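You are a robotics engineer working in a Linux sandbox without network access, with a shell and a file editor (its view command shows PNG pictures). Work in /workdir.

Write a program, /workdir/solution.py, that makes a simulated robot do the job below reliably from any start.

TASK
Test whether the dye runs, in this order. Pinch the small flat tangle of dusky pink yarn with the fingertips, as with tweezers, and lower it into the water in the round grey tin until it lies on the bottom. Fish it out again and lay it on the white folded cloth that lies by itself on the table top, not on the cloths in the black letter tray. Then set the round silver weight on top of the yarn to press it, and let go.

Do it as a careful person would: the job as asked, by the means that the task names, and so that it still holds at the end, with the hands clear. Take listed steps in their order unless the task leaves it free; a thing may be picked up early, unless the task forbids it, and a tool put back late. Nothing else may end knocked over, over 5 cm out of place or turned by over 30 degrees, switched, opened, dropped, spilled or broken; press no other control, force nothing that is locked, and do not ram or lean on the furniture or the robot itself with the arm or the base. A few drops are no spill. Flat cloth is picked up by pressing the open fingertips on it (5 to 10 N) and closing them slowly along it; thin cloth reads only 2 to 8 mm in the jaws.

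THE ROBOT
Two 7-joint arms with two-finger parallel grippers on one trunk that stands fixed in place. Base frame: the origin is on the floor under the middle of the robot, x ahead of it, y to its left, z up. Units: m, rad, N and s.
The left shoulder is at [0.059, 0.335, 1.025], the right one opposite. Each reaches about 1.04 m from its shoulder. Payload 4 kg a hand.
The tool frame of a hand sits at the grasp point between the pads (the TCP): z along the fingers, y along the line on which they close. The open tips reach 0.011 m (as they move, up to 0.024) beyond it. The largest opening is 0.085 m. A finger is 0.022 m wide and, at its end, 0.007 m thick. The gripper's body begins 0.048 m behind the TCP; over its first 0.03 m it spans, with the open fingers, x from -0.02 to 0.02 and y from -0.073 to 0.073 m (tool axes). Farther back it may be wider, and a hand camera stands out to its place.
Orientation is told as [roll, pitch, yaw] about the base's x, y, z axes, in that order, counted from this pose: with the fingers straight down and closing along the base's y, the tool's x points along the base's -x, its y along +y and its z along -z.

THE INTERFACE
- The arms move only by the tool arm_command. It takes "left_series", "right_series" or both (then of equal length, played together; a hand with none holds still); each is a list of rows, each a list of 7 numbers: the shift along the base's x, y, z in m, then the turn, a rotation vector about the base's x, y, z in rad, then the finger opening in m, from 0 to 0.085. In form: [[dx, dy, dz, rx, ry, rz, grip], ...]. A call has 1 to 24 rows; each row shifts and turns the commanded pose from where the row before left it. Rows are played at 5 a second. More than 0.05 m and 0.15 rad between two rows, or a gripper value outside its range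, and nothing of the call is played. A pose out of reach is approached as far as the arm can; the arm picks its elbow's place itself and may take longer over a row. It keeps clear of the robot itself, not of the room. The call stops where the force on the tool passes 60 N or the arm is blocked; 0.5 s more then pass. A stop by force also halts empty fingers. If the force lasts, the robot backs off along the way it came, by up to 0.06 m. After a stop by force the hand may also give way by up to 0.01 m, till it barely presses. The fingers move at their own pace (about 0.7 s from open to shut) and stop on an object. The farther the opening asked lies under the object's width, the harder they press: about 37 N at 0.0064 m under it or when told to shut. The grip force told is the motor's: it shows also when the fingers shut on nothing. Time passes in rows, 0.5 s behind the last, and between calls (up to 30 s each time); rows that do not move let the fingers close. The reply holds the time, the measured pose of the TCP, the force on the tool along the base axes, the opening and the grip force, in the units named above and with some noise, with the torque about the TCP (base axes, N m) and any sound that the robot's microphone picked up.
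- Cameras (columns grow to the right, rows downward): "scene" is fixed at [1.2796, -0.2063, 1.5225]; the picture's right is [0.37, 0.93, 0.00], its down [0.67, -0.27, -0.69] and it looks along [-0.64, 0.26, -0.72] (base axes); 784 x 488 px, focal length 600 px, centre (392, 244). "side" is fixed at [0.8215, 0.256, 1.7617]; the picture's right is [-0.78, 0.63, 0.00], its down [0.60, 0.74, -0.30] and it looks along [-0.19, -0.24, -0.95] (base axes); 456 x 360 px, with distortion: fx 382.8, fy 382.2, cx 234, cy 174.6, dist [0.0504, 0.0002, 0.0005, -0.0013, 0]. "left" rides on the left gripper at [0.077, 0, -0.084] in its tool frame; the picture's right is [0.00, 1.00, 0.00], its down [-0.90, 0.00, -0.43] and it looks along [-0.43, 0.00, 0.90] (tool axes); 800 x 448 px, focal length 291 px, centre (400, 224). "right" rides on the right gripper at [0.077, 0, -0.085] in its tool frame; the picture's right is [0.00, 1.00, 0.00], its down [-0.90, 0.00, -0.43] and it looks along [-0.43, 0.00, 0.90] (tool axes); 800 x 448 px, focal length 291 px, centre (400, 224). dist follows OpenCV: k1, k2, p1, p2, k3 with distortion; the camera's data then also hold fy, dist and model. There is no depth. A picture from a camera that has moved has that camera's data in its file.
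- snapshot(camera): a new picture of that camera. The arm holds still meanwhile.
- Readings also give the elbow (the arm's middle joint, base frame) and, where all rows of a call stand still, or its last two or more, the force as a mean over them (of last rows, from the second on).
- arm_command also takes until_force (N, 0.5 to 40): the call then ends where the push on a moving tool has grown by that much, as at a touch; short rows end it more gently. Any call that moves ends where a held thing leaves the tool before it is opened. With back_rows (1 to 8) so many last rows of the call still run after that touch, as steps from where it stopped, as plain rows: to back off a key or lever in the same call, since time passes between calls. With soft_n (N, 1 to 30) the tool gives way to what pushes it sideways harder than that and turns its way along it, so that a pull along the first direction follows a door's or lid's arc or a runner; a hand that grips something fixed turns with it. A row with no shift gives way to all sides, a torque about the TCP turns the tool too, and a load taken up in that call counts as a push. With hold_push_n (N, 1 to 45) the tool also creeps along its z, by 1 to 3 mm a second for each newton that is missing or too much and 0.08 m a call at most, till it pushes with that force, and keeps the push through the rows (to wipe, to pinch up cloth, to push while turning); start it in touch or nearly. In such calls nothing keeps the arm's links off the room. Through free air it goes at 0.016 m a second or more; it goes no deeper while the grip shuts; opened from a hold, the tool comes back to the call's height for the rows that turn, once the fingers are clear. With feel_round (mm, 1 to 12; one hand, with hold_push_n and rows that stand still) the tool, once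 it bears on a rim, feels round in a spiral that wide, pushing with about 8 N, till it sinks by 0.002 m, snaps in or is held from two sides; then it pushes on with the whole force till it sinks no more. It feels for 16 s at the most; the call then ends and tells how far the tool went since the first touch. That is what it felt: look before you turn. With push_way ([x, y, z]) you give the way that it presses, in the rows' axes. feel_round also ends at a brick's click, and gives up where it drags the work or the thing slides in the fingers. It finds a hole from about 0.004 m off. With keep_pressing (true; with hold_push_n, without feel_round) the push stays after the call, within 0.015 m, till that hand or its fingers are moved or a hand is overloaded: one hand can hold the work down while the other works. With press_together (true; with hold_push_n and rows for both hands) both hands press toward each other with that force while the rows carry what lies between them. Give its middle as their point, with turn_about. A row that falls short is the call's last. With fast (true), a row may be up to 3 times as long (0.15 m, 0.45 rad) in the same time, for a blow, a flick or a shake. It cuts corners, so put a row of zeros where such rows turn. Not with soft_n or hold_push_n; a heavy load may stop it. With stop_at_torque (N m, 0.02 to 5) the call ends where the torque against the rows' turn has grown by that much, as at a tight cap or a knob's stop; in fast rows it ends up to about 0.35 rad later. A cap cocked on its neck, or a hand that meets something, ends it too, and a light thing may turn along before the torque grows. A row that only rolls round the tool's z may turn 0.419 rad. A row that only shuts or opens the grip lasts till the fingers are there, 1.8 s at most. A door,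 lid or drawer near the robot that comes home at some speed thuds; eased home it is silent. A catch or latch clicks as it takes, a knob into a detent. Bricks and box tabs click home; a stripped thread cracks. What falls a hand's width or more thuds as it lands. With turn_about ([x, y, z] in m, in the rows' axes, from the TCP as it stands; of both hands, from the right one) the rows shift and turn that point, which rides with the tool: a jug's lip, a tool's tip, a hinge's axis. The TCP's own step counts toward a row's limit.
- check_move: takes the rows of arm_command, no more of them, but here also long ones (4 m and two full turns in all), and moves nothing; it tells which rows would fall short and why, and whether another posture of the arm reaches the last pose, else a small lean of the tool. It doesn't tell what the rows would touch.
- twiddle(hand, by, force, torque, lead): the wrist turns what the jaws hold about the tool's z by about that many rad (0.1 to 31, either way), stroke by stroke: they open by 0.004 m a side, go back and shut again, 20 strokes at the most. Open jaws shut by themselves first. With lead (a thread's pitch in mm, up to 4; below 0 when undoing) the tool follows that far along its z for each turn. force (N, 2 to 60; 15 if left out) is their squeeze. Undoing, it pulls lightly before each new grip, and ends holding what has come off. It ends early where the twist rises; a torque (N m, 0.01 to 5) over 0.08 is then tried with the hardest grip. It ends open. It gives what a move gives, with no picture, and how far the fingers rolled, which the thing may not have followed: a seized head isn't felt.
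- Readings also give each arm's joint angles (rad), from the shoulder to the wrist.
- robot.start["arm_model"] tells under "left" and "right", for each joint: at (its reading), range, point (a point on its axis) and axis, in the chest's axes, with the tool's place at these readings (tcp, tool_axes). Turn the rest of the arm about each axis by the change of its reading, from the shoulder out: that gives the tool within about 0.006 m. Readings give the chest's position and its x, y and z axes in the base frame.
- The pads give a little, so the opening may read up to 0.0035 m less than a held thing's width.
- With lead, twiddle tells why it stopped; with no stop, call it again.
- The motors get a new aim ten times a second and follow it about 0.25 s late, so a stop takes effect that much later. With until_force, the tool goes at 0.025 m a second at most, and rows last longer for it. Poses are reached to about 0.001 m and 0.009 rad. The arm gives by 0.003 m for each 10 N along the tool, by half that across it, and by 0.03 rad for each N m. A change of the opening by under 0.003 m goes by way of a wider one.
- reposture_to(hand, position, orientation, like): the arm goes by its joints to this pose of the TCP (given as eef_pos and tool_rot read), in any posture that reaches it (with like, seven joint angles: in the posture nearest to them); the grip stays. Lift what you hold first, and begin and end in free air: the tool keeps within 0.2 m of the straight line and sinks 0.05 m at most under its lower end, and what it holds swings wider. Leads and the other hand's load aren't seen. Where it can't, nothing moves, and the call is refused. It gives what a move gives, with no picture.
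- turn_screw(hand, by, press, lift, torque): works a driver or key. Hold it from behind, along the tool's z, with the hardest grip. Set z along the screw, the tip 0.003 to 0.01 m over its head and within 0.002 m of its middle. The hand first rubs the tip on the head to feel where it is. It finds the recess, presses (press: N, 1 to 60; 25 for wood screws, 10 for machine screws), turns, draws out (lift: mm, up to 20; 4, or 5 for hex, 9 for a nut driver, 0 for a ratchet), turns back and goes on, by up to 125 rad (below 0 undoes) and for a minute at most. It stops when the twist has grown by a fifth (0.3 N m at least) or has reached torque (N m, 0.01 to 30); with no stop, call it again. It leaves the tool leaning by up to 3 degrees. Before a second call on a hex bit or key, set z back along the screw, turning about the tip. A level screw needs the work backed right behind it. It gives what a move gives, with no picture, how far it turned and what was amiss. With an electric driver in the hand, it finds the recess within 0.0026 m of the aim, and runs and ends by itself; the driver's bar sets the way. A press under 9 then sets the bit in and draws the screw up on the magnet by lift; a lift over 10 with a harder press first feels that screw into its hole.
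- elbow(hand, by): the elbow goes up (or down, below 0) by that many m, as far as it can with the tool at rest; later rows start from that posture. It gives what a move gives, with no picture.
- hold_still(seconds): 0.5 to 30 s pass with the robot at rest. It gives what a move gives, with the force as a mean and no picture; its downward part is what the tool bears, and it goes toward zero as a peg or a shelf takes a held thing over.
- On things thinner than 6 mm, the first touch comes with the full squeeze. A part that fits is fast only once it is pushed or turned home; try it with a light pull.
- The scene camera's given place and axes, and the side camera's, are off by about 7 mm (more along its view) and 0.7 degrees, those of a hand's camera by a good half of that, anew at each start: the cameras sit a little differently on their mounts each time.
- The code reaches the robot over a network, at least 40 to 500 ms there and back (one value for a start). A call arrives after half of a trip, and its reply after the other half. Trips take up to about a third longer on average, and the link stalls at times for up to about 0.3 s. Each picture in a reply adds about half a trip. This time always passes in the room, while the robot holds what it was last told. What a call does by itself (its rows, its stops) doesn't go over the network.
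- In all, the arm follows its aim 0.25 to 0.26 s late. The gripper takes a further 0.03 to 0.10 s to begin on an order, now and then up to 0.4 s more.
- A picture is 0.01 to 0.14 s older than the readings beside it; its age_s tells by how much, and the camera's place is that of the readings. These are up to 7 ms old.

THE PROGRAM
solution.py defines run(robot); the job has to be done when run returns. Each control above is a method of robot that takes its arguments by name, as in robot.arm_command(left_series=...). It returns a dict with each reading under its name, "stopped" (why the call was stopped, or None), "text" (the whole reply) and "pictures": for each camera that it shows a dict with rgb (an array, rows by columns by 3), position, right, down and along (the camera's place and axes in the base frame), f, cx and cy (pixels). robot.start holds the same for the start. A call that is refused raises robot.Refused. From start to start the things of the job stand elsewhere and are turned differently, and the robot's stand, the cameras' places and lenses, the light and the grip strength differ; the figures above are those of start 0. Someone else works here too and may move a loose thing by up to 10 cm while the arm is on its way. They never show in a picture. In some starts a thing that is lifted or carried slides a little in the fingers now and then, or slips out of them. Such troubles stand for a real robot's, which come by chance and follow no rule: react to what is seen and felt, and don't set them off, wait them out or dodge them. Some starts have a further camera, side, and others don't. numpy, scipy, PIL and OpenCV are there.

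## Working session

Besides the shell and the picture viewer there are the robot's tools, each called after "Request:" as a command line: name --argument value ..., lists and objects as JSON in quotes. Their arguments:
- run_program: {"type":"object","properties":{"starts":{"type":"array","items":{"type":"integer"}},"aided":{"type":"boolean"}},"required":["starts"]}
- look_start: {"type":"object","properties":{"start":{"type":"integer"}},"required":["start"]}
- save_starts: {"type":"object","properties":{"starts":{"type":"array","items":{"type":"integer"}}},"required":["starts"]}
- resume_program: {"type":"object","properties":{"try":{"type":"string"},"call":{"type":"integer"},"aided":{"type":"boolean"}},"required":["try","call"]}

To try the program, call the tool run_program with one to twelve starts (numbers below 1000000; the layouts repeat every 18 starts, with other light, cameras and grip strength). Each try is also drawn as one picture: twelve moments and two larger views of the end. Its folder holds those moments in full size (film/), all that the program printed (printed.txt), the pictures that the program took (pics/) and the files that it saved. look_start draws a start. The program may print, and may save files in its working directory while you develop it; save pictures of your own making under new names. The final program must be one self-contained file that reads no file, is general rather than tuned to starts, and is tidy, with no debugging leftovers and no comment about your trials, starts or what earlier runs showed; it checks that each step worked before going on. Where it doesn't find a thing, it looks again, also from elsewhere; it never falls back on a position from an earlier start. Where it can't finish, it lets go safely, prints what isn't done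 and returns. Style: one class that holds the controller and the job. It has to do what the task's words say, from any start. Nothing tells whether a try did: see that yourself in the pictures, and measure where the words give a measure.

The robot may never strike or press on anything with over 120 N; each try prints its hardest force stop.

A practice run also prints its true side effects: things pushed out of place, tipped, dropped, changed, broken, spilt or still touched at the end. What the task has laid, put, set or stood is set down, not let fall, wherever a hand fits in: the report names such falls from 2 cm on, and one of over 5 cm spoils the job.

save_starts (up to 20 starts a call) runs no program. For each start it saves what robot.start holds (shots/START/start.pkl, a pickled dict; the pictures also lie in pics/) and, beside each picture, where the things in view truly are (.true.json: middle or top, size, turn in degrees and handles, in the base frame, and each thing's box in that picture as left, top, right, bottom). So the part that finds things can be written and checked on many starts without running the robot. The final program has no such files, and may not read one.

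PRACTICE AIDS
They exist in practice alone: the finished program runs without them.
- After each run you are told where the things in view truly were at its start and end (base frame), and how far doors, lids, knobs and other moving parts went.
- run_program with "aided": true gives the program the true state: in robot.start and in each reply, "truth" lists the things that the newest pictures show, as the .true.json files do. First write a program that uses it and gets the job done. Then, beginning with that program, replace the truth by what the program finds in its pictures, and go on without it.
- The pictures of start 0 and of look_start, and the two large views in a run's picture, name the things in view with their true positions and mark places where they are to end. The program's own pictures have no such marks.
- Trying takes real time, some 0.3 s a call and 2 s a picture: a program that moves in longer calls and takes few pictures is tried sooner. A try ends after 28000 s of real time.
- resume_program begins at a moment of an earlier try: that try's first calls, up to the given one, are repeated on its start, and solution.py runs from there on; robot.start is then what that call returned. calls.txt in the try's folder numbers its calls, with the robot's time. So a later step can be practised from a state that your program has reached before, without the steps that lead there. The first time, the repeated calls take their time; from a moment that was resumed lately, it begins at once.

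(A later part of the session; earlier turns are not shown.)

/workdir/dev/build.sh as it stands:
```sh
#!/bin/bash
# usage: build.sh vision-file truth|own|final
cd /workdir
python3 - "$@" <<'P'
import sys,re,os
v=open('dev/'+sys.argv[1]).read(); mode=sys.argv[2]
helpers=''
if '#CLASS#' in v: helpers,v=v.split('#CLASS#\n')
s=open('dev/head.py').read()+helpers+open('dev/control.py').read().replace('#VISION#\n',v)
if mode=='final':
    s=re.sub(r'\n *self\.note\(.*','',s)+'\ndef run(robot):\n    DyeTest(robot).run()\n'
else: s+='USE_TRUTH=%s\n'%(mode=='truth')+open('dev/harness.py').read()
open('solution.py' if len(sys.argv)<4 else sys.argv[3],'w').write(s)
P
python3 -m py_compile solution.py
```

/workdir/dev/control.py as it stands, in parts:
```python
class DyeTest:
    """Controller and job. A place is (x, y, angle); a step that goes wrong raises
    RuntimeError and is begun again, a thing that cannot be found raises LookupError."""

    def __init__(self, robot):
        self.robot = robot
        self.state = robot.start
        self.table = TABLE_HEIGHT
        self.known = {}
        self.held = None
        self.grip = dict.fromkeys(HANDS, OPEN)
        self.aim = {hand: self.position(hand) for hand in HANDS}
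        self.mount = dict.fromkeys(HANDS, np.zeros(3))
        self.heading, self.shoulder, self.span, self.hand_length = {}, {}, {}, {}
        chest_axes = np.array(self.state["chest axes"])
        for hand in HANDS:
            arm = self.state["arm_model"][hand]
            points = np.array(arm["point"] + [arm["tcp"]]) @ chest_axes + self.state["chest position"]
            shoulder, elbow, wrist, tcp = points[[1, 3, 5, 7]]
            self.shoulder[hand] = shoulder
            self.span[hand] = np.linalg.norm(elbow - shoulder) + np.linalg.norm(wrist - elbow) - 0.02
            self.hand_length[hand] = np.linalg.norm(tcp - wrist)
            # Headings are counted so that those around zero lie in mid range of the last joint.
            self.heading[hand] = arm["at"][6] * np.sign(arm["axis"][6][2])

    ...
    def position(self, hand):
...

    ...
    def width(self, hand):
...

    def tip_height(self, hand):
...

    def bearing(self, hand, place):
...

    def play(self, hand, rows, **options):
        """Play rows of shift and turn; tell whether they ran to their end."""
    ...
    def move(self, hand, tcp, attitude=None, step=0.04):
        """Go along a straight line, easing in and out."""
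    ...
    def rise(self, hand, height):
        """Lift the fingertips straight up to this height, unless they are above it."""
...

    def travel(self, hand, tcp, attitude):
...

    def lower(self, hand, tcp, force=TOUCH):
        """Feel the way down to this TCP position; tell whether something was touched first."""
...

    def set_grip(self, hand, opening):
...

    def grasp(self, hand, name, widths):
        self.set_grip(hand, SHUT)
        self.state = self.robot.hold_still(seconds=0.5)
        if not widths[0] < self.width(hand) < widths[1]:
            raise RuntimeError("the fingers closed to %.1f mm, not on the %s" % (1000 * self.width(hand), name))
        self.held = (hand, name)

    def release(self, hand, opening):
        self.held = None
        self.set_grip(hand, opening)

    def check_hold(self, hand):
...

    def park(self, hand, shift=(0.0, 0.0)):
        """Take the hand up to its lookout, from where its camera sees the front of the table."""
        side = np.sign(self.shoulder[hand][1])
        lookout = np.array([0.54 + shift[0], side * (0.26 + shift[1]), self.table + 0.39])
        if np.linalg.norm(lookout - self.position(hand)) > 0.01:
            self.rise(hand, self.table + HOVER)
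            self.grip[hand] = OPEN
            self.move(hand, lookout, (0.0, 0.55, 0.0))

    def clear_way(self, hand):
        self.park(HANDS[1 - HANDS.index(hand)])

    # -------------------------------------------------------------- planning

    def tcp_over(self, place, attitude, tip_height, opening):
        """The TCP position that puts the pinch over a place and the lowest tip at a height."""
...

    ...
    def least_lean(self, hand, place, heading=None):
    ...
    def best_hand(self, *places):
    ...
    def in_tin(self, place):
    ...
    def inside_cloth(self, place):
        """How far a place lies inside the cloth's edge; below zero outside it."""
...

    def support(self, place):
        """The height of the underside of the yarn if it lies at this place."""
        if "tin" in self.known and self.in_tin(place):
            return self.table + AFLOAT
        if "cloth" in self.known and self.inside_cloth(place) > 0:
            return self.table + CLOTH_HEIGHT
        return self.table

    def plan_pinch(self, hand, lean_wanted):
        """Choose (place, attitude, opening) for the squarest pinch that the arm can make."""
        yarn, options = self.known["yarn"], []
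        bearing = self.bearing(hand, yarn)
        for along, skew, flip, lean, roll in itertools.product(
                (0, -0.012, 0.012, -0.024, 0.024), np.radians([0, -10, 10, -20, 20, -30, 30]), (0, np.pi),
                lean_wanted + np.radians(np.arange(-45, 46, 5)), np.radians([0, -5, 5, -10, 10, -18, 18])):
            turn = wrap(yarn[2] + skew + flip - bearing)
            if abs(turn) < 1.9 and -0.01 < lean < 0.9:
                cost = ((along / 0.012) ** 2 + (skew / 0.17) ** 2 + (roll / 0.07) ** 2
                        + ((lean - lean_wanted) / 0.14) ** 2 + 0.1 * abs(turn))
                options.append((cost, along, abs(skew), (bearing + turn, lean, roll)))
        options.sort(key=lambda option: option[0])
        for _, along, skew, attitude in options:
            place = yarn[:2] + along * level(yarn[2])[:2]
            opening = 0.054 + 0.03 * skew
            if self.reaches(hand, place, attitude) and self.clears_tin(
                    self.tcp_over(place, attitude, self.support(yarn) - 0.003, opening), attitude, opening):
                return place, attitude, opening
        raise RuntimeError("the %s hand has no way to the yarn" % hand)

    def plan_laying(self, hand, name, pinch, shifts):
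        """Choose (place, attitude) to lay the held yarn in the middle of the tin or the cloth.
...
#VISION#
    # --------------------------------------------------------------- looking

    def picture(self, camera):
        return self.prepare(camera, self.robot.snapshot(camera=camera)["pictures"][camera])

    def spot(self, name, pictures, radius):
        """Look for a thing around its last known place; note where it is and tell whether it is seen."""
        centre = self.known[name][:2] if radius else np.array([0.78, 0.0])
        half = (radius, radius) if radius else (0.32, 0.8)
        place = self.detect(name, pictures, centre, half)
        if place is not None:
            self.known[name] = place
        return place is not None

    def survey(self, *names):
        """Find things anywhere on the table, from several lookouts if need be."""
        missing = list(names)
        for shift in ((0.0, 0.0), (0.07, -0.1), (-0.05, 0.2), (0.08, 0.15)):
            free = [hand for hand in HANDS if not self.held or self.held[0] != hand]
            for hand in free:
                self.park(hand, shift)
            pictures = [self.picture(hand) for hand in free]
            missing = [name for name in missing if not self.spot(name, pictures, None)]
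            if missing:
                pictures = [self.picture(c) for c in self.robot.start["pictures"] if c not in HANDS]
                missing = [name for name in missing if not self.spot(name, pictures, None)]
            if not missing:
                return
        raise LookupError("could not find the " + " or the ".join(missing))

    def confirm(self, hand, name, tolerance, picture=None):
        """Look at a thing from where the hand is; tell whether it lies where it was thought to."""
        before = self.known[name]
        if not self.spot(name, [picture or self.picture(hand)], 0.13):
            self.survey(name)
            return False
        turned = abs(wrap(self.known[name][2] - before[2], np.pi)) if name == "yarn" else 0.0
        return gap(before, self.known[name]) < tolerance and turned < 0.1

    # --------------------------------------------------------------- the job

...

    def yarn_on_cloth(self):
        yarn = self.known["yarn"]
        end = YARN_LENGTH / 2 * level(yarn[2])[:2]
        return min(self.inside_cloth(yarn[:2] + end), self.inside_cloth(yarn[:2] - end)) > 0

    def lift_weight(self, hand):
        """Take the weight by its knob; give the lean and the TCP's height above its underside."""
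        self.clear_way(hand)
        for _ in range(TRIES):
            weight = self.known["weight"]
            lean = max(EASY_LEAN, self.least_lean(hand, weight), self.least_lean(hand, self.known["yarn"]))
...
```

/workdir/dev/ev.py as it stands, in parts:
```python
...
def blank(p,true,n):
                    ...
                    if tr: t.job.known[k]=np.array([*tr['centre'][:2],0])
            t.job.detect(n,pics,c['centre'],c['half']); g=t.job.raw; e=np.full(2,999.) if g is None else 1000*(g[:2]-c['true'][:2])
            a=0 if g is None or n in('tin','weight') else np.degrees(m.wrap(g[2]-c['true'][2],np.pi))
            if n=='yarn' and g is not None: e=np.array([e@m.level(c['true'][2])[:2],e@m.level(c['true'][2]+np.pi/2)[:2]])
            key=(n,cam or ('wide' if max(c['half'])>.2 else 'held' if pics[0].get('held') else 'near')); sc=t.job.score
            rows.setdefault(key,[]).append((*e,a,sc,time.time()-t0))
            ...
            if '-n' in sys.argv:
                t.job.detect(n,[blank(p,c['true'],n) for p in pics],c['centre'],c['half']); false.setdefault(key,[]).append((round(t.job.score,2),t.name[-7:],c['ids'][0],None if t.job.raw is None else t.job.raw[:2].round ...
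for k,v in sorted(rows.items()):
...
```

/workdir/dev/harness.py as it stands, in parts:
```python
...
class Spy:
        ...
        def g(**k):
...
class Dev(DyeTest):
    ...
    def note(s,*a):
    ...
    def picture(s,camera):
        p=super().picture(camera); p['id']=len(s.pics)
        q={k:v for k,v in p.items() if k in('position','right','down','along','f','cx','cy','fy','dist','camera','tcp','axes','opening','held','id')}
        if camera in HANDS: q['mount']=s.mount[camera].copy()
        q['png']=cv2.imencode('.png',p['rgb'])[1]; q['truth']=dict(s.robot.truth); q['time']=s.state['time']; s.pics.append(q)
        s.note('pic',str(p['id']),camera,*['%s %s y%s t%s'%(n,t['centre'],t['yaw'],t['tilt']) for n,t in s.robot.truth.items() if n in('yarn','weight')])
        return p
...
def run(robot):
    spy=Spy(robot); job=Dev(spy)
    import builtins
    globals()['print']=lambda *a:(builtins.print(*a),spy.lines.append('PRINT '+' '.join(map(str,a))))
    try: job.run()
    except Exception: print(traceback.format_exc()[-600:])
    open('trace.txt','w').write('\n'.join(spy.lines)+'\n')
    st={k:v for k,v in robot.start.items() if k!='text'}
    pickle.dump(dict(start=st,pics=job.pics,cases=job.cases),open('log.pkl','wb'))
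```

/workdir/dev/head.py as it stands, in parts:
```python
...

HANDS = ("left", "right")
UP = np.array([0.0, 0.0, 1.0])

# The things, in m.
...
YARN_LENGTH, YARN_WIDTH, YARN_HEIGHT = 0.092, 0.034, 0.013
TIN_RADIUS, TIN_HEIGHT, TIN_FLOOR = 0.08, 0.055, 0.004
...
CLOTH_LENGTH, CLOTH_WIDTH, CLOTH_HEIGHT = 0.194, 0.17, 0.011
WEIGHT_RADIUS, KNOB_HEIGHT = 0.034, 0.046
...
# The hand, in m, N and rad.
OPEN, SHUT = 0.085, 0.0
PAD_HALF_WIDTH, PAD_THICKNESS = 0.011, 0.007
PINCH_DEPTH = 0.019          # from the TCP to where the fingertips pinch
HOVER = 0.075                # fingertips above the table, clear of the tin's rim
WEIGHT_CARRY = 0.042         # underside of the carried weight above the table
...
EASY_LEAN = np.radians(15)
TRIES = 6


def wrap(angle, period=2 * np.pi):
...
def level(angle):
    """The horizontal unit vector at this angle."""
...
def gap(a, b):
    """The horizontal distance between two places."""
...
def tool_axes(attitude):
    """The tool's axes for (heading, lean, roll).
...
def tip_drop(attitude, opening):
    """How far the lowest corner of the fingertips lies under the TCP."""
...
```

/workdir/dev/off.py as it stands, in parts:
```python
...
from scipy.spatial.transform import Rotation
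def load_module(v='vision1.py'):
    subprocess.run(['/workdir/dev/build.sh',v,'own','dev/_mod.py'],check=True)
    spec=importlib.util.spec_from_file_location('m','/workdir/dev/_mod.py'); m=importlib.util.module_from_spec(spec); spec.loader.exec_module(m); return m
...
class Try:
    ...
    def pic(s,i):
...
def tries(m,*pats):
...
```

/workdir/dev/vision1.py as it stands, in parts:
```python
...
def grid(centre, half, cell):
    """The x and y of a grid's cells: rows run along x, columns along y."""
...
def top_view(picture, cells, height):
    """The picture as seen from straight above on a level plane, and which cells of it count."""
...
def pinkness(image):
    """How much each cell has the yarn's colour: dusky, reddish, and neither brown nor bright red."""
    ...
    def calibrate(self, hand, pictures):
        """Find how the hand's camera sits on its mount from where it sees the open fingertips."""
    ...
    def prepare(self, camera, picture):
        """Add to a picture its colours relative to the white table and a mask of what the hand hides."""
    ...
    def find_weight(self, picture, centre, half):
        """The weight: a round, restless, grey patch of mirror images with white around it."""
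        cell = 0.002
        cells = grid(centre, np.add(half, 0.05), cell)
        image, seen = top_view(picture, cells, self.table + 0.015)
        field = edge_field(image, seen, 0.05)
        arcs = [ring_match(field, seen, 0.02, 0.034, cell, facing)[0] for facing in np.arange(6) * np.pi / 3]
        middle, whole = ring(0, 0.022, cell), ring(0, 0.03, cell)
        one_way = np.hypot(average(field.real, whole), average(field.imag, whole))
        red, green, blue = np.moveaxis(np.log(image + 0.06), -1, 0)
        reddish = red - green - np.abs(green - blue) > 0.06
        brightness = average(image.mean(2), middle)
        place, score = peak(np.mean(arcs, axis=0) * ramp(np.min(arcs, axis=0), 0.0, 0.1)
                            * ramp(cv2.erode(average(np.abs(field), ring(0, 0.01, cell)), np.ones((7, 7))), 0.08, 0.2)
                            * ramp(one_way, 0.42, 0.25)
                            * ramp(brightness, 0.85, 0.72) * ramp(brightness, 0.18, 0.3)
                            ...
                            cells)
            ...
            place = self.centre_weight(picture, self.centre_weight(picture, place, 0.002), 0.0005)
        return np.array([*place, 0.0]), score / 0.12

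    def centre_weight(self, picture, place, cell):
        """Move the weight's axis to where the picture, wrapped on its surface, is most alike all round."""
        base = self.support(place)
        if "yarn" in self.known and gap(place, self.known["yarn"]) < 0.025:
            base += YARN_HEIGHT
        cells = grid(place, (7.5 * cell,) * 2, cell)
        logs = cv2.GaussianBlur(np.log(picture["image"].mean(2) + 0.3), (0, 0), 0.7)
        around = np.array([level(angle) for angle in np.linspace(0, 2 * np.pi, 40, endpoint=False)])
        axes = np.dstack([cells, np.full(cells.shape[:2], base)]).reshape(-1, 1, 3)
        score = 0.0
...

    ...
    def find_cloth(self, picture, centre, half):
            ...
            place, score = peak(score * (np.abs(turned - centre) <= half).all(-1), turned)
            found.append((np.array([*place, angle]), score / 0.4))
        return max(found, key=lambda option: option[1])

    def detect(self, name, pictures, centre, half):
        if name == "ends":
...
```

View /workdir/view/m.png

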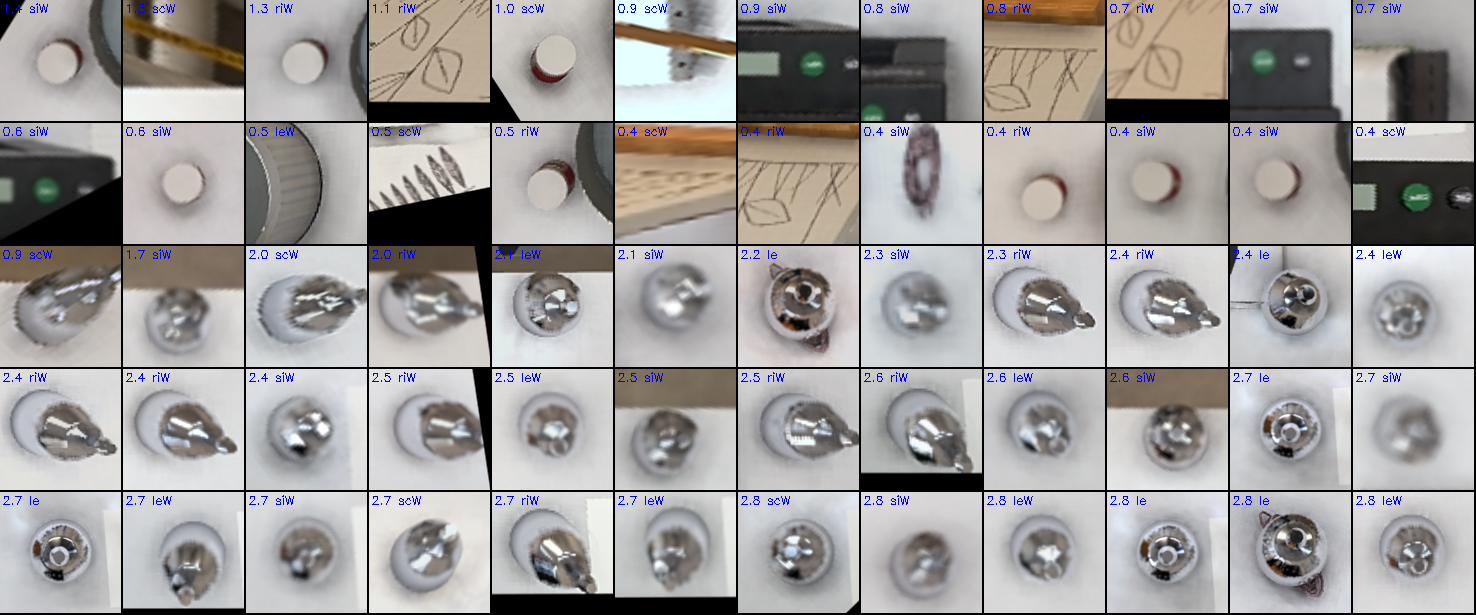

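```bash
cd /workdir/dev; grep -h "NOTE dome\|NOTE set\|NOTE bottom" ../runs/006*/trace.txt | awk '{a[$2]=a[$2]" "$3"/"$4} END{for(k in a)print k,a[k]}'; grep -h "left the" ../runs/006*/trace.txt | cut -c1-250 | head -3
cp control.py control_old.py; python3 - <<'E'
s=open('control.py').read()
a=s.index("    # --------------------------------------------------------------- looking")
top=s[:a]
top=top.replace('''    """Controller and job. A place is (x, y, angle); a step that goes wrong raises
    RuntimeError and is begun again, a thing that cannot be found raises LookupError."""
''','''    """Controller and job.

    A place is (x, y, angle). A step that goes wrong raises RuntimeError and is begun again;
    a thing that cannot be found from any lookout raises LookupError, which ends the job.
    """
''')
top=top.replace('''        self.known = {}
        self.held = None
''','''        self.steps_done = 0
        self.known = {}          # where each thing was last seen
        self.taken_from = {}     # the hand's pose where each thing was picked up
        self.held = None         # (hand, name)
''')
top=top.replace('''        self.held = (hand, name)

    def release''','''        self.held = (hand, name)
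        if name == "yarn" or name not in self.taken_from:
            self.taken_from[name] = (self.position(hand), self.attitude(hand))

    def release''')
top=top.replace('''    def park(self, hand, shift''','''    def back_off(self, hand):
        """Take the empty hand up and back a little, so that its camera sees what it has left."""
        self.rise(hand, self.table + HOVER + 0.015)
        self.grip[hand] = OPEN
        here = self.position(hand)
        self.move(hand, here + 0.035 * UP - 0.03 * level(self.bearing(hand, here)))

    def park(self, hand, shift''')
top=top.replace('''    def clear_way(self, hand):
        self.park(HANDS[1 - HANDS.index(hand)])

''','')
top=top.replace('''    def support(self, place):
        """The height of the underside of the yarn if it lies at this place."""''','''    def yarn_on_cloth(self):
        yarn = self.known["yarn"]
        end = YARN_LENGTH / 2 * level(yarn[2])[:2]
        return min(self.inside_cloth(yarn[:2] + end), self.inside_cloth(yarn[:2] - end)) > 0

    def weight_near_yarn(self):
        return {"yarn", "weight"} <= self.known.keys() and gap(self.known["yarn"], self.known["weight"]) < 0.08

    def support(self, place):
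        """The height of the underside of the yarn if it lies at this place."""''')
rest='''    # --------------------------------------------------------------- looking

    def picture(self, camera):
        return self.prepare(camera, self.robot.snapshot(camera=camera)["pictures"][camera])

    def detect(self, name, pictures, centre, half):
        finder = getattr(self, "find_" + name)
        return max((finder(picture, centre, half) for picture in pictures), key=lambda found: found[1])

    def spot(self, name, pictures, region=None):
        """Look for a thing in a region, or around its last place; note where it is and tell whether it is seen."""
        place, score = self.detect(name, pictures, *(region or (self.known[name][:2], (NEAR, NEAR))))
        if score > 1:
            self.known[name] = place
        return score > 1

    def survey(self, *names):
        """Find things anywhere within reach, from several lookouts if need be."""
        missing = list(names)
        for shift in LOOKOUT_SHIFTS:
            for hand in HANDS:
                self.park(hand, shift)
            pictures = [self.picture(hand) for hand in HANDS]
            missing = [name for name in missing if not self.spot(name, pictures, WITHIN_REACH)]
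            if missing == ["yarn"] and "weight" in names and self.weight_near_yarn():
                return           # the weight hides it; it is looked at again once that is lifted
            if not missing:
                return
        raise LookupError("could not find the " + " or the ".join(missing))

    def confirm(self, hand, name, tolerance, picture=None):
        """Look at a thing from where the hand is; tell whether it lies where it was thought to.

        If it is not seen, a hand that holds something stays, and an empty one goes to search for it.
        """
        before = self.known[name]
        if not self.spot(name, [picture or self.picture(hand)]):
            if not self.held:
                self.survey(name)
                return False
            if not self.spot(name, [self.picture(OTHER[hand])]):
                raise RuntimeError("the %s is not to be seen" % name)
        turned = abs(wrap(self.known[name][2] - before[2], np.pi)) if name == "yarn" else 0.0
        return gap(before, self.known[name]) < tolerance and turned < 0.15

    # --------------------------------------------------------------- the job

    def pinch_yarn(self, hand, target, sink):
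        """Take the yarn in the fingertips and lift it; give the pinch: lean, roll and overhang.

        The hand leans as it will have to at the target. In the water, the tips go `sink` under the yarn.
        """
        lean_wanted = np.clip(self.least_lean(hand, self.known[target]), EASY_LEAN, 0.45)
        self.park(OTHER[hand])
        for _ in range(TRIES):
            place, attitude, opening = self.plan_pinch(hand, lean_wanted)
            self.grip[hand] = OPEN
            self.travel(hand, self.tcp_over(place, attitude, self.table + HOVER + 0.01, OPEN), attitude)
            picture = self.picture(hand)
            if gap(place, self.known["tin"]) < 0.25:
                self.spot("tin", [picture])
            if self.confirm(hand, "yarn", 0.012, picture):
                break
        else:
            raise RuntimeError("the yarn is not seen in the same place twice")
        yarn = self.known["yarn"]
        place, attitude, opening = self.plan_pinch(hand, lean_wanted)
        base, afloat = self.support(yarn), self.in_tin(yarn)
        self.grip[hand] = float(opening)
        self.move(hand, self.tcp_over(place, attitude, self.table + HOVER, opening), attitude)
        if afloat:
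            touched = self.lower(hand, self.tcp_over(place, attitude, base - sink, PINCHED))
            felt = self.tip_height(hand)
            if touched and felt > base + 0.004:
                raise RuntimeError("the hand met something above the floating yarn")
        else:
            if not self.lower(hand, self.tcp_over(place, attitude, self.table - 0.02, opening)):
                raise RuntimeError("no surface was felt beside the yarn")
            felt = self.tip_height(hand)
            if felt > base + 0.008 + 0.004 * (self.inside_cloth(yarn) > -0.05):
                raise RuntimeError("the fingertips met something above the yarn's underside")
            # The tips swing forward as they close, so they must start a little higher.
            room = max(tip_drop(attitude, PINCHED) - tip_drop(attitude, opening), 0.0) + 0.001
            self.play(hand, [[0, 0, room, 0, 0, 0]])
        if self.spot("yarn", [self.picture(hand)]) and gap(yarn, self.known["yarn"]) > 0.016:
            raise RuntimeError("the yarn no longer lies between the fingertips")
        self.grasp(hand, "yarn", (0.01, 0.042))
        if not afloat and self.inside_cloth(yarn) < -0.05:
            self.table = felt
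        self.rise(hand, self.table + HOVER)
        return attitude[1], attitude[2], float((yarn[:2] - place) @ level(attitude[0])[:2])

    def bring_yarn(self, hand, name, pinch, shifts, highest):
        """Carry the yarn over the tin or the cloth and lower it until it touches; give its slant.

        A touch with the fingertips above `highest` is on something else, and leads to a new look.
        """
        for _ in range(TRIES):
            place, attitude = self.plan_laying(hand, name, pinch, shifts)
            above = self.tcp_over(place, attitude, self.table + HOVER, PINCHED)
            self.travel(hand, above - 0.035 * level(attitude[0]), attitude)
            if not self.confirm(hand, name, 0.02):
                continue
            place, attitude = self.plan_laying(hand, name, pinch, shifts)
            self.move(hand, self.tcp_over(place, attitude, self.table + HOVER, PINCHED), attitude)
            if not self.lower(hand, self.tcp_over(place, attitude, self.table - 0.01, PINCHED)):
                raise RuntimeError("nothing was felt under the yarn")
            if self.tip_height(hand) < highest:
                self.known["yarn"] = np.array([*(place + pinch[2] * level(attitude[0])[:2]), attitude[0]])
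                return abs(attitude[1] - pinch[0])
        raise RuntimeError("the yarn could not be brought down to the " + name)

    def let_go_of_yarn(self, hand, name):
        """Open, back off, and look at the yarn and at the tin or cloth that it was left in or on."""
        self.release(hand, 0.052)
        self.back_off(hand)
        picture = self.picture(hand)
        unseen = [thing for thing in ("yarn", name) if not self.spot(thing, [picture])]
        if unseen:
            self.survey(*unseen)

    def dip_yarn(self):
        """lowering the yarn to the bottom of the tin"""
        hand = self.best_hand(self.known["yarn"], self.known["tin"])
        pinch = self.pinch_yarn(hand, "tin", sink=-0.001)
        floor = self.table + TIN_FLOOR
        slant = self.bring_yarn(hand, "tin", pinch, (0, -0.01, 0.01, -0.018, 0.018), highest=floor + 0.03)
        self.state = self.robot.hold_still(seconds=3)
        self.check_hold(hand)
        lies_flat = self.tip_height(hand) < floor + 0.009 and slant < 0.1
        self.note("bottom", self.tip_height(hand) - floor, slant, self.truth("yarn"))
        self.let_go_of_yarn(hand, "tin")
        if not self.in_tin(self.known["yarn"]):
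            raise RuntimeError("the yarn is not in the tin")
        if not lies_flat:
            raise RuntimeError("the yarn did not lie flat on the bottom")

    def lay_yarn(self):
        """fishing the yarn out and laying it on the cloth"""
        hand = self.best_hand(self.known["yarn"], self.known["cloth"])
        pinch = self.pinch_yarn(hand, "cloth", sink=0.003)
        self.state = self.robot.hold_still(seconds=1.5)      # let it drip before it is carried off
        self.bring_yarn(hand, "cloth", pinch, (0, -0.01, -0.02, -0.03), highest=self.table + CLOTH_HEIGHT + 0.02)
        self.let_go_of_yarn(hand, "cloth")
        if not self.yarn_on_cloth():
            raise RuntimeError("the yarn does not lie wholly on the cloth")

    def lift_weight(self, hand):
        """Take the weight by its knob; give the lean and the TCP's height above its underside."""
        self.park(OTHER[hand])
        for _ in range(TRIES):
            weight = self.known["weight"]
            lean = max(EASY_LEAN, self.least_lean(hand, weight), self.least_lean(hand, self.known["yarn"]))
            if not np.isfinite(lean):
                raise RuntimeError("the weight or the yarn is out of reach")
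            attitude = (self.bearing(hand, weight), lean + 0.02, 0.0)
            self.rise(hand, self.table + HOVER + 0.015)
            self.grip[hand] = OPEN
            self.travel(hand, self.tcp_over(weight, attitude, self.table + HOVER + 0.02, OPEN), attitude)
            if self.confirm(hand, "weight", 0.012):
                break
        else:
            raise RuntimeError("the weight is not seen in the same place twice")
        weight = self.known["weight"]
        base = self.weight_base(weight)
        self.set_grip(hand, 0.036)
        # The tips straddle the knob and feel for the dome, then back off it to close.
        tcp = np.array([*weight[:2], base + KNOB_HEIGHT]) - KNOB_DEPTH * tool_axes(attitude)[:, 2]
        if not self.lower(hand, tcp - 0.025 * UP):
            raise RuntimeError("the weight was not felt under the fingers")
        self.note("dome", self.tip_height(hand) - base, lean)
        self.play(hand, [[0, 0, 0.006, 0, 0, 0]])
        self.grasp(hand, "weight", (0.007, 0.024))
        hang = self.position(hand)[2] - base
        self.move(hand, np.array([*self.position(hand)[:2], self.table + WEIGHT_CARRY + hang]), step=0.012)
        return attitude[1], hang

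    def carry_weight(self, hand, tcp, attitude):
        """Carry the weight low over the table, and along its front, away from what stands at the back."""
        here = self.position(hand)
        if abs(here[0] - tcp[0]) > 0.08:
            front, back = sorted((here, tcp), key=lambda point: point[0])
            corner = np.array([front[0] + 0.04, back[1], tcp[2]])
            self.move(hand, corner, (self.bearing(hand, corner), attitude[1], 0.0), step=0.025)
        self.move(hand, tcp, attitude, step=0.025)

    def press_yarn(self):
        """setting the weight on the yarn"""
        hand = self.best_hand(self.known["weight"], self.known["yarn"])
        lean, hang = self.lift_weight(hand)
        height = self.table + WEIGHT_CARRY + hang
        for _ in range(TRIES):
            yarn = self.known["yarn"]
            heading = self.bearing(hand, yarn)
            attitude = (heading, max(lean, self.least_lean(hand, yarn)), 0.0)
            if not np.isfinite(attitude[1]):
                raise RuntimeError("the yarn is out of reach")
            behind = KNOB_DEPTH * np.sin(attitude[1]) * level(heading)
            aside = 0.085 * np.sign(self.shoulder[hand][1]) * level(heading + np.pi / 2) - 0.03 * level(heading)
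            self.carry_weight(hand, np.array([*yarn[:2], height]) - behind + aside, attitude)
            if self.confirm(hand, "yarn", 0.02):
                break
        else:
            raise RuntimeError("the yarn is not seen in the same place twice")
        if not self.yarn_on_cloth():
            raise RuntimeError("the yarn no longer lies on the cloth")
        yarn = self.known["yarn"]
        above = np.array([*yarn[:2], height]) - behind
        self.move(hand, above, attitude, step=0.02)
        if not self.lower(hand, above - (WEIGHT_CARRY + 0.01) * UP, force=4.0):
            raise RuntimeError("nothing was felt under the weight")
        self.note("set", self.position(hand)[2] - hang - self.table)
        self.known["weight"] = yarn
        self.release(hand, 0.04)
        self.back_off(hand)
        picture = self.picture(hand)
        if not (self.spot("weight", [picture]) and self.weight_covers_yarn(picture)):
            raise RuntimeError("the weight does not sit on the middle of the yarn")
        self.park(hand)
        if not self.confirm(hand, "weight", 0.025):
            raise RuntimeError("the weight did not stay on the yarn")

    def put_back(self):
        """Carry what is held back to where it was picked up."""
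        hand, name = self.held
        tcp, attitude = self.taken_from[name]
        if name == "weight":
            self.carry_weight(hand, tcp + WEIGHT_CARRY * UP, attitude)
        else:
            self.travel(hand, tcp + HOVER * UP, attitude)

    def let_go(self):
        """Set down what is held, if anything is, and open the hands that are near the table."""
        if self.held:
            hand = self.held[0]
            self.lower(hand, self.position(hand) - (self.tip_height(hand) - self.table + 0.005) * UP)
        for hand in HANDS:
            if self.held and self.held[0] == hand or self.tip_height(hand) < self.table + HOVER - 0.01:
                self.release(hand, max(self.width(hand), 0.05))

    def withdraw(self):
        """Leave both hands empty at their lookouts, as far as that can be done."""
        for action in ([self.put_back] if self.held else []) + [self.let_go, lambda: [*map(self.park, HANDS)]]:
            try:
                action()
            except (RuntimeError, self.robot.Refused) as trouble:
                print("While getting clear:", trouble)

    def work(self, steps):
        first_pictures = {hand: self.prepare(hand, self.robot.start["pictures"][hand]) for hand in HANDS}
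        for hand in HANDS:
            self.park(hand)
            self.calibrate(hand, [self.picture(hand), first_pictures[hand]])
        for _ in range(ROUNDS):
            try:
                self.survey("tin", "weight", "yarn", "cloth")
                if self.steps_done == 2 and not self.yarn_on_cloth() and not self.weight_near_yarn():
                    self.steps_done = 1
                for step in steps[self.steps_done:]:
                    step()
                    self.steps_done += 1
                return
            except (RuntimeError, self.robot.Refused) as setback:
                print("Setback:", setback)
                self.withdraw()

    def run(self):
        steps = (self.dip_yarn, self.lay_yarn, self.press_yarn)
        try:
            self.work(steps)
        except (LookupError, RuntimeError, self.robot.Refused) as trouble:
            print("Giving up:", trouble)
        self.withdraw()
        undone = STEP_NAMES[self.steps_done:]
        print("Not done: " + "; ".join(undone) + "." if undone else "Done: the dipped yarn lies on the cloth under the weight.")
'''
rest=rest.replace('''        """lowering the yarn to the bottom of the tin"""\n''','').replace('''        """fishing the yarn out and laying it on the cloth"""\n''','').replace('''        """setting the weight on the yarn"""\n''','')
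open('control.py','w').write(top+rest)

h=open('head.py').read()
h=h.replace('''HANDS = ("left", "right")
''','''HANDS = ("left", "right")
OTHER = {"left": "right", "right": "left"}
''')
h=h.replace("OPEN, SHUT = 0.085, 0.0\n","OPEN, PINCHED, SHUT = 0.085, 0.022, 0.0\n")
h=h.replace("HOVER = 0.075 ","KNOB_DEPTH = 0.014           # from the TCP to where they hold the weight's knob\nHOVER = 0.075 ")
h=h.replace("TRIES = 6\n",'''
# The search, in m.
WITHIN_REACH = ((0.78, 0.0), (0.32, 0.8))      # middle and half sides of a region
NEAR = 0.13
LOOKOUT_SHIFTS = ((0.0, 0.0), (0.07, -0.1), (-0.05, 0.2), (0.08, 0.15))      # forward and outward

TRIES, ROUNDS = 5, 10
STEP_NAMES = ("lowering the yarn to the bottom of the tin", "fishing it out and laying it on the cloth",
              "setting the weight on it")
''')
open('head.py','w').write(h)

v=open('vision1.py').read()
v=v[:v.index("    def detect(")]
v=v.replace("score / 0.12","score / 0.18").replace("score / 0.4))","score / 0.45))")
v=v.replace('''        base = self.support(place)
        if "yarn" in self.known and gap(place, self.known["yarn"]) < 0.025:
            base += YARN_HEIGHT
        cells = grid(place, (7.5''','''        cells = grid(place, (7.5''').replace("np.full(cells.shape[:2], base)","np.full(cells.shape[:2], self.weight_base(place))")
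v+='''    def weight_covers_yarn(self, picture):
        """Whether the weight stands where the yarn's middle was, and only the yarn's ends show around it."""
        weight, yarn = self.known["weight"], self.known["yarn"]
        offset = (weight - yarn)[:2] @ [1, 1j] * np.exp(-1j * yarn[2])
        cells = grid(weight, (0.11, 0.11), 0.001)
        image, seen = top_view(picture, cells, self.support(yarn) + 0.008)
        radii = np.linalg.norm(cells - weight[:2], axis=-1)[pinkness(image) * seen > 0.5]
        close, far = np.histogram(radii, (WEIGHT_RADIUS, 0.07, 0.11))[0]
        self.note("covers", offset.real, offset.imag, close, far)
        return abs(offset.real) < 0.018 and abs(offset.imag) < 0.01 and close > 20 + 2 * far

'''
open('vision1.py','w').write(v)
s=open('control.py').read()
s=s.replace('''    def plan_pinch(''','''    def weight_base(self, place):
        """The height of the underside of the weight if it stands at this place."""
        on_yarn = "yarn" in self.known and gap(place, self.known["yarn"]) < 0.025
        return self.support(place) + YARN_HEIGHT * on_yarn

    def plan_pinch(''')
open('control.py','w').write(s)

s=open('harness.py').read()
a=s.index("    def detect("); b=s.index("def run(robot)")
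s=s[:a]+'''    def truth(s,n):
        t=s.robot.truth.get(n); return '%s %s t%s'%(n,t['centre'],t['tilt']) if t else ''
    def detect(s,name,pictures,centre,half):
        got,sc=super().detect(name,pictures,centre,half); t=s.robot.truth.get(name); true=None
        if t is not None:
            true=np.array([*t['centre'][:2],np.radians(t['yaw']+(90 if name=='yarn' else 0))])
        s.cases.append(dict(name=name,ids=[p['id'] for p in pictures],centre=centre,half=half,got=got,score=sc,true=true,known=dict(s.known),table=s.table,step=s.steps_done))
        if got is not None and true is not None: s.note('det',name,'%.2f'%sc,'err',np.round(1000*(got[:2]-true[:2]),1),np.degrees(wrap(got[2]-true[2],np.pi)).round() if name in('yarn','cloth') else '')
        else: s.note('det',name,'%.2f'%sc,'none' if got is None else got)
        return got,sc
'''+s[b:]
s=s.replace("        q['png']=","        q['opening']=s.width(camera); q['held']=s.held\n        q['png']=").replace("pickle.dump(dict(start=st,","pickle.dump(dict(start=st,table=job.table,known=job.known,")
open('harness.py','w').write(s)
s=open('ev.py').read()
s=s.replace("t.job.detect(n,pics,c['centre'],c['half']); g=t.job.raw;","g,sc=t.job.detect(n,pics,c['centre'],c['half']);").replace("; sc=t.job.score","")
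s=s.replace("t.job.detect(n,[blank(p,c['true'],n) for p in pics],c['centre'],c['half']); false.setdefault(key,[]).append((round(t.job.score,2),t.name[-7:],c['ids'][0],None if t.job.raw is None else t.job.raw[:2].round(2).tolist()))","g,sc=t.job.detect(n,[blank(p,c['true'],n) for p in pics],c['centre'],c['half']); false.setdefault(key,[]).append((round(sc,2),t.name[-7:],c['ids'][0],None if g is None else g[:2].round(2).tolist()))")
open('ev.py','w').write(s)
E
./build.sh vision1.py own; cat > t4.py <<'E'
from off import *
m=load_module()
for t in tries(m,*sys.argv[1:]):
    c=[c for c in t.d['cases'] if c['name']=='weight'][-1]; p=t.pic(c['ids'][0]); t.job.known=dict(c['known']); t.job.table=c['table']
    print(t.name,t.job.spot('weight',[p]),t.job.weight_covers_yarn(p),np.round(t.notes[-1][1:],4))
E
python3 t4.py
```

```text
bottom  0.0004/0.0 0.002/0.0 0.0014/0.0 0.0011/0.0 0.002/0.0 0.0012/0.0 0.0006/0.0 0.0013/0.0 0.0012/0.0 0.0006/0.0 0.0037/0.0 0.0019/0.0
dome  0.0296/0.2618 0.0315/0.7679 0.0406/0.3491 0.0295/0.2618 0.0305/0.2618 0.0301/0.2618 0.0295/0.2618 0.0299/0.2618 0.0295/0.384 0.0303/0.2618 0.0294/0.2618 0.0298/0.2618 0.0292/0.2618 0.0289/0.2618 0.0297/0.2618
set  0.0241/ 0.0227/ 0.0241/ 0.0239/ 0.0236/ 0.0301/ 0.0238/ 0.024/ 0.0238/ 0.0236/ 0.0269/ 0.0237/
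l t104.7 n11  [0.8037, 0.1968, 0.8448] F[-0.7, 0.4, 0.2] w0.0000 g34 q[ 1.5 -0.  -0.3] stopped in row 11 (left hand): the held thing left the tool; the commanded pose is now the measured one 
l t138.4 n8  [0.6349, 0.4155, 0.8417] F[0.5, 0.1, -0.5] w0.0000 g18 q[ 1.6  0.5 -0. ] stopped in row 8 (left hand): the held thing left the tool; the commanded pose is now the measured one 
l t109.7 n11  [0.6736, 0.2055, 0.8459] F[-0.2, -0.9, -0.4] w0.0000 g32 q[1.5 0.6 0. ] stopped in row 11 (left hand): the held thing left the tool; the commanded pose is now the measured one 
005_start1 True True [-1.20e-03  1.70e-03  3.85e+02  0.00e+00]
005_start4 True True [ 2.00e-04 -1.10e-03  4.14e+02  0.00e+00]
006_start18 True True [ 1.80e-03 -2.50e-03  4.47e+02  0.00e+00]
006_start19 True True [3.20e-03 2.40e-03 4.15e+02 0.00e+00]
006_start20 True True [-7.00e-04 -1.50e-03  4.38e+02  0.00e+00]
006_start21 True True [-3.30e-03  4.00e-04  4.91e+02  0.00e+00]
006_start24 True True [-1.50e-03  7.00e-04  4.63e+02  4.00e+00]
006_start25 True True [-0.00e+00  1.90e-03  6.23e+02  0.00e+00]
006_start26 True True [-1.00e-04  1.00e-04  5.21e+02  0.00e+00]
006_start27 True True [-1.00e-03  1.40e-03  4.74e+02  0.00e+00]
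006_start28 True True [-9.00e-04  2.50e-03  3.76e+02  0.00e+00]
006_start29 True True [ 7.0e-04 -4.0e-04  4.1e+02  0.0e+00]
006_start30 True True [ 1.50e-03 -1.50e-03  3.17e+02  0.00e+00]
006_start31 True True [1.00e-03 7.00e-04 4.81e+02 0.00e+00]
```

```bash
cd /workdir/dev; sed -i 's/close > 20 + 2 \* far/close > 60 + 2 * far/' vision1.py; ./build.sh vision1.py own; cat > rep.py <<'E'
import sys,glob,re,pickle,numpy as np
for d in sorted(glob.glob('/workdir/runs/'+sys.argv[1]+'*')):
    try: L=open(d+'/trace.txt').read().splitlines()
    except FileNotFoundError: print(d,'no trace'); continue
    t=[l for l in L if l[:3] in('l t','r t')][-1].split()[1]
    out=[]
    for l in L:
        if l.startswith('PRINT') and 'Done' not in l: out.append(l[6:90])
        elif l.startswith(('NOTE bottom','NOTE set','NOTE covers')): out.append(re.sub(r'yarn \[.*, (.*)\]',r'\1',l[5:]))
        elif l.startswith('NOTE det'):
            w=l.split(); sc=float(w[3])
            if 'err' in l:
                e=np.array(re.search(r'\[(.*)\]',l).group(1).split(),float)
                if sc>1 and np.hypot(*e)>{'yarn':9,'tin':9,'weight':11,'cloth':15}[w[2]]: out.append('!'+l[9:])
            if sc<1.15: out.append('%s:%.2f'%(w[2],sc))
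        elif 'SHORT' in l or 'SOUND' in l or 'blocked' in l: out.append(l[:9]+l[l.find('q['):][:120])
    print(d.split('/')[-1],t,'|'.join(out))
E
```

```text
(no output)
```

Request:
run_program --starts '[32,33,34,35,22,23]' --aided true

```text
start 32: the program ran to its end; ended at 485 s after 212 calls; force stops 0; side effects: none; picture: runs/007_start32/film.png
truly, at the start (base frame, m): yarn tangle middle [0.687, -0.12, 0.746], turned 109.0 degrees; striped tin middle [0.691, -0.315, 0.767], turned -168.0 degrees; folded cotton middle [0.666, 0.036, 0.745], turned 89.0 degrees; pattern weight middle [0.74, 0.22, 0.766], turned 86.0 degrees
truly, at the end (base frame, m): yarn tangle middle [0.702, -0.321, 0.76], turned 87.0 degrees; striped tin middle [0.691, -0.315, 0.767], turned -168.0 degrees; folded cotton middle [0.666, 0.036, 0.745], turned 89.0 degrees; pattern weight middle [0.74, 0.22, 0.766], turned 86.0 degrees
Setback: the yarn no longer lies between the fingertips
Setback: the right hand did not reach its pose
Setback: the right hand did not reach its pose
Setback: the right hand did not reach its pose
Setback: the right hand did not reach its pose
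Setback: the right hand did not reach its pose
Setback: the right hand did not reach its pose
Setback: the right hand did not reach its pose
Setback: the right hand did not reach its pose
Setback: the right hand did not reach its pose
Not done: fishing it out and laying it on the cloth; setting the weight on it.

start 33: the program ran to its end; ended at 120 s after 63 calls; force stops 0; side effects: none; picture: runs/007_start33/film.png
truly, at the start (base frame, m): yarn tangle middle [0.66, -0.102, 0.746], turned 106.0 degrees; striped tin middle [0.717, -0.293, 0.767], turned -171.0 degrees; folded cotton middle [0.72, 0.09, 0.745], turned 9.0 degrees; pattern weight middle [0.634, 0.368, 0.766], turned -35.0 degrees; pin pot middle [0.72, -0.45, 0.752], turned -90.0 degrees
truly, at the end (base frame, m): yarn tangle middle [0.715, 0.089, 0.757], turned 126.0 degrees; striped tin middle [0.717, -0.293, 0.767], turned -171.0 degrees; folded cotton middle [0.72, 0.09, 0.745], turned 9.0 degrees; pattern weight middle [0.718, 0.091, 0.79], turned -59.0 degrees
truly, parts that move: copy key slides from 0 (shut) to 2 (open) mm: -0 at the start, -0 to -0 on the way, -0 at the end; copier power key slides from 0 (shut) to 2 (open) mm: -0 at the start, -0 to -0 on the way, -0 at the end
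Done: the dipped yarn lies on the cloth under the weight.

start 34: the program ran to its end; ended at 134 s after 67 calls; force stops 0; side effects: none; picture: runs/007_start34/film.png
truly, at the start (base frame, m): yarn tangle middle [0.72, -0.051, 0.746], turned 20.0 degrees; striped tin middle [0.681, -0.268, 0.767], turned 89.0 degrees; folded cotton middle [0.684, 0.219, 0.745], turned 169.0 degrees; pattern weight middle [0.884, 0.269, 0.766], turned 139.0 degrees
truly, at the end (base frame, m): yarn tangle middle [0.69, 0.221, 0.757], turned -47.0 degrees; striped tin middle [0.681, -0.268, 0.767], turned 89.0 degrees; folded cotton middle [0.684, 0.219, 0.745], turned 169.0 degrees; pattern weight middle [0.689, 0.222, 0.79], turned 129.0 degrees; pin pot middle [0.72, -0.4, 0.752], turned -90.0 degrees
truly, parts that move: copy key slides from 0 (shut) to 2 (open) mm: -0 at the start, -0 to -0 on the way, -0 at the end; copier power key slides from 0 (shut) to 2 (open) mm: -0 at the start, -0 to -0 on the way, -0 at the end; copier lid turns from 0 (shut) to 80 (open) degrees: -0 at the start, -0 to -0 on the way, -0 at the end
Done: the dipped yarn lies on the cloth under the weight.

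start 35: the program ran to its end; ended at 124 s after 63 calls; force stops 0; side effects: none; picture: runs/007_start35/film.png
truly, at the start (base frame, m): yarn tangle middle [0.668, -0.058, 0.746], turned -116.0 degrees; striped tin middle [0.661, -0.309, 0.767], turned -90.0 degrees; folded cotton middle [0.707, 0.176, 0.745], turned -119.0 degrees; pattern weight middle [0.761, 0.361, 0.766], turned 167.0 degrees; pin pot middle [0.72, -0.45, 0.752], turned -90.0 degrees
truly, at the end (base frame, m): yarn tangle middle [0.712, 0.181, 0.757], turned -50.0 degrees; striped tin middle [0.661, -0.309, 0.767], turned -90.0 degrees; folded cotton middle [0.707, 0.176, 0.745], turned -119.0 degrees; pattern weight middle [0.71, 0.181, 0.789], turned 152.0 degrees
truly, parts that move: copy key slides from 0 (shut) to 2 (open) mm: -0 at the start, -0 to -0 on the way, -0 at the end; copier power key slides from 0 (shut) to 2 (open) mm: -0 at the start, -0 to -0 on the way, -0 at the end
Done: the dipped yarn lies on the cloth under the weight.

start 22: the program ran to its end; ended at 168 s after 76 calls; force stops 0; side effects: none; picture: runs/007_start22/film.png
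truly, at the start (base frame, m): yarn tangle middle [0.811, -0.091, 0.746], turned -43.0 degrees; striped tin middle [0.762, -0.267, 0.767], turned -108.0 degrees; folded cotton middle [0.784, 0.108, 0.745], turned 95.0 degrees; pattern weight middle [0.79, 0.322, 0.766], turned -73.0 degrees; pin pot middle [0.77, -0.45, 0.752], turned -90.0 degrees
truly, at the end (base frame, m): yarn tangle middle [0.789, 0.106, 0.757], turned -57.0 degrees; striped tin middle [0.762, -0.267, 0.767], turned -108.0 degrees; folded cotton middle [0.784, 0.108, 0.745], turned 95.0 degrees; pattern weight middle [0.788, 0.106, 0.79], turned -89.0 degrees
truly, parts that move: copy key slides from 0 (shut) to 2 (open) mm: -0 at the start, -0 to -0 on the way, -0 at the end; copier power key slides from 0 (shut) to 2 (open) mm: -0 at the start, -0 to -0 on the way, -0 at the end
Setback: the fingers closed to 3.4 mm, not on the yarn
Done: the dipped yarn lies on the cloth under the weight.

start 23: the program ran to its end; ended at 137 s after 64 calls; force stops 0; side effects: none; picture: runs/007_start23/film.png
truly, at the start (base frame, m): yarn tangle middle [0.768, -0.062, 0.746], turned -44.0 degrees; striped tin middle [0.685, -0.235, 0.767], turned 30.0 degrees; folded cotton middle [0.683, 0.107, 0.745], turned 179.0 degrees; pattern weight middle [0.775, 0.532, 0.766], turned 162.0 degrees
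truly, at the end (base frame, m): yarn tangle middle [0.69, 0.11, 0.757], turned -51.0 degrees; striped tin middle [0.685, -0.235, 0.767], turned 30.0 degrees; folded cotton middle [0.683, 0.107, 0.745], turned 179.0 degrees; pattern weight middle [0.688, 0.112, 0.79], turned 127.0 degrees
truly, parts that move: copy key slides from 0 (shut) to 2 (open) mm: -0 at the start, -0 to -0 on the way, -0 at the end; copier power key slides from 0 (shut) to 2 (open) mm: -0 at the start, -0 to -0 on the way, -0 at the end
Done: the dipped yarn lies on the cloth under the weight.
```

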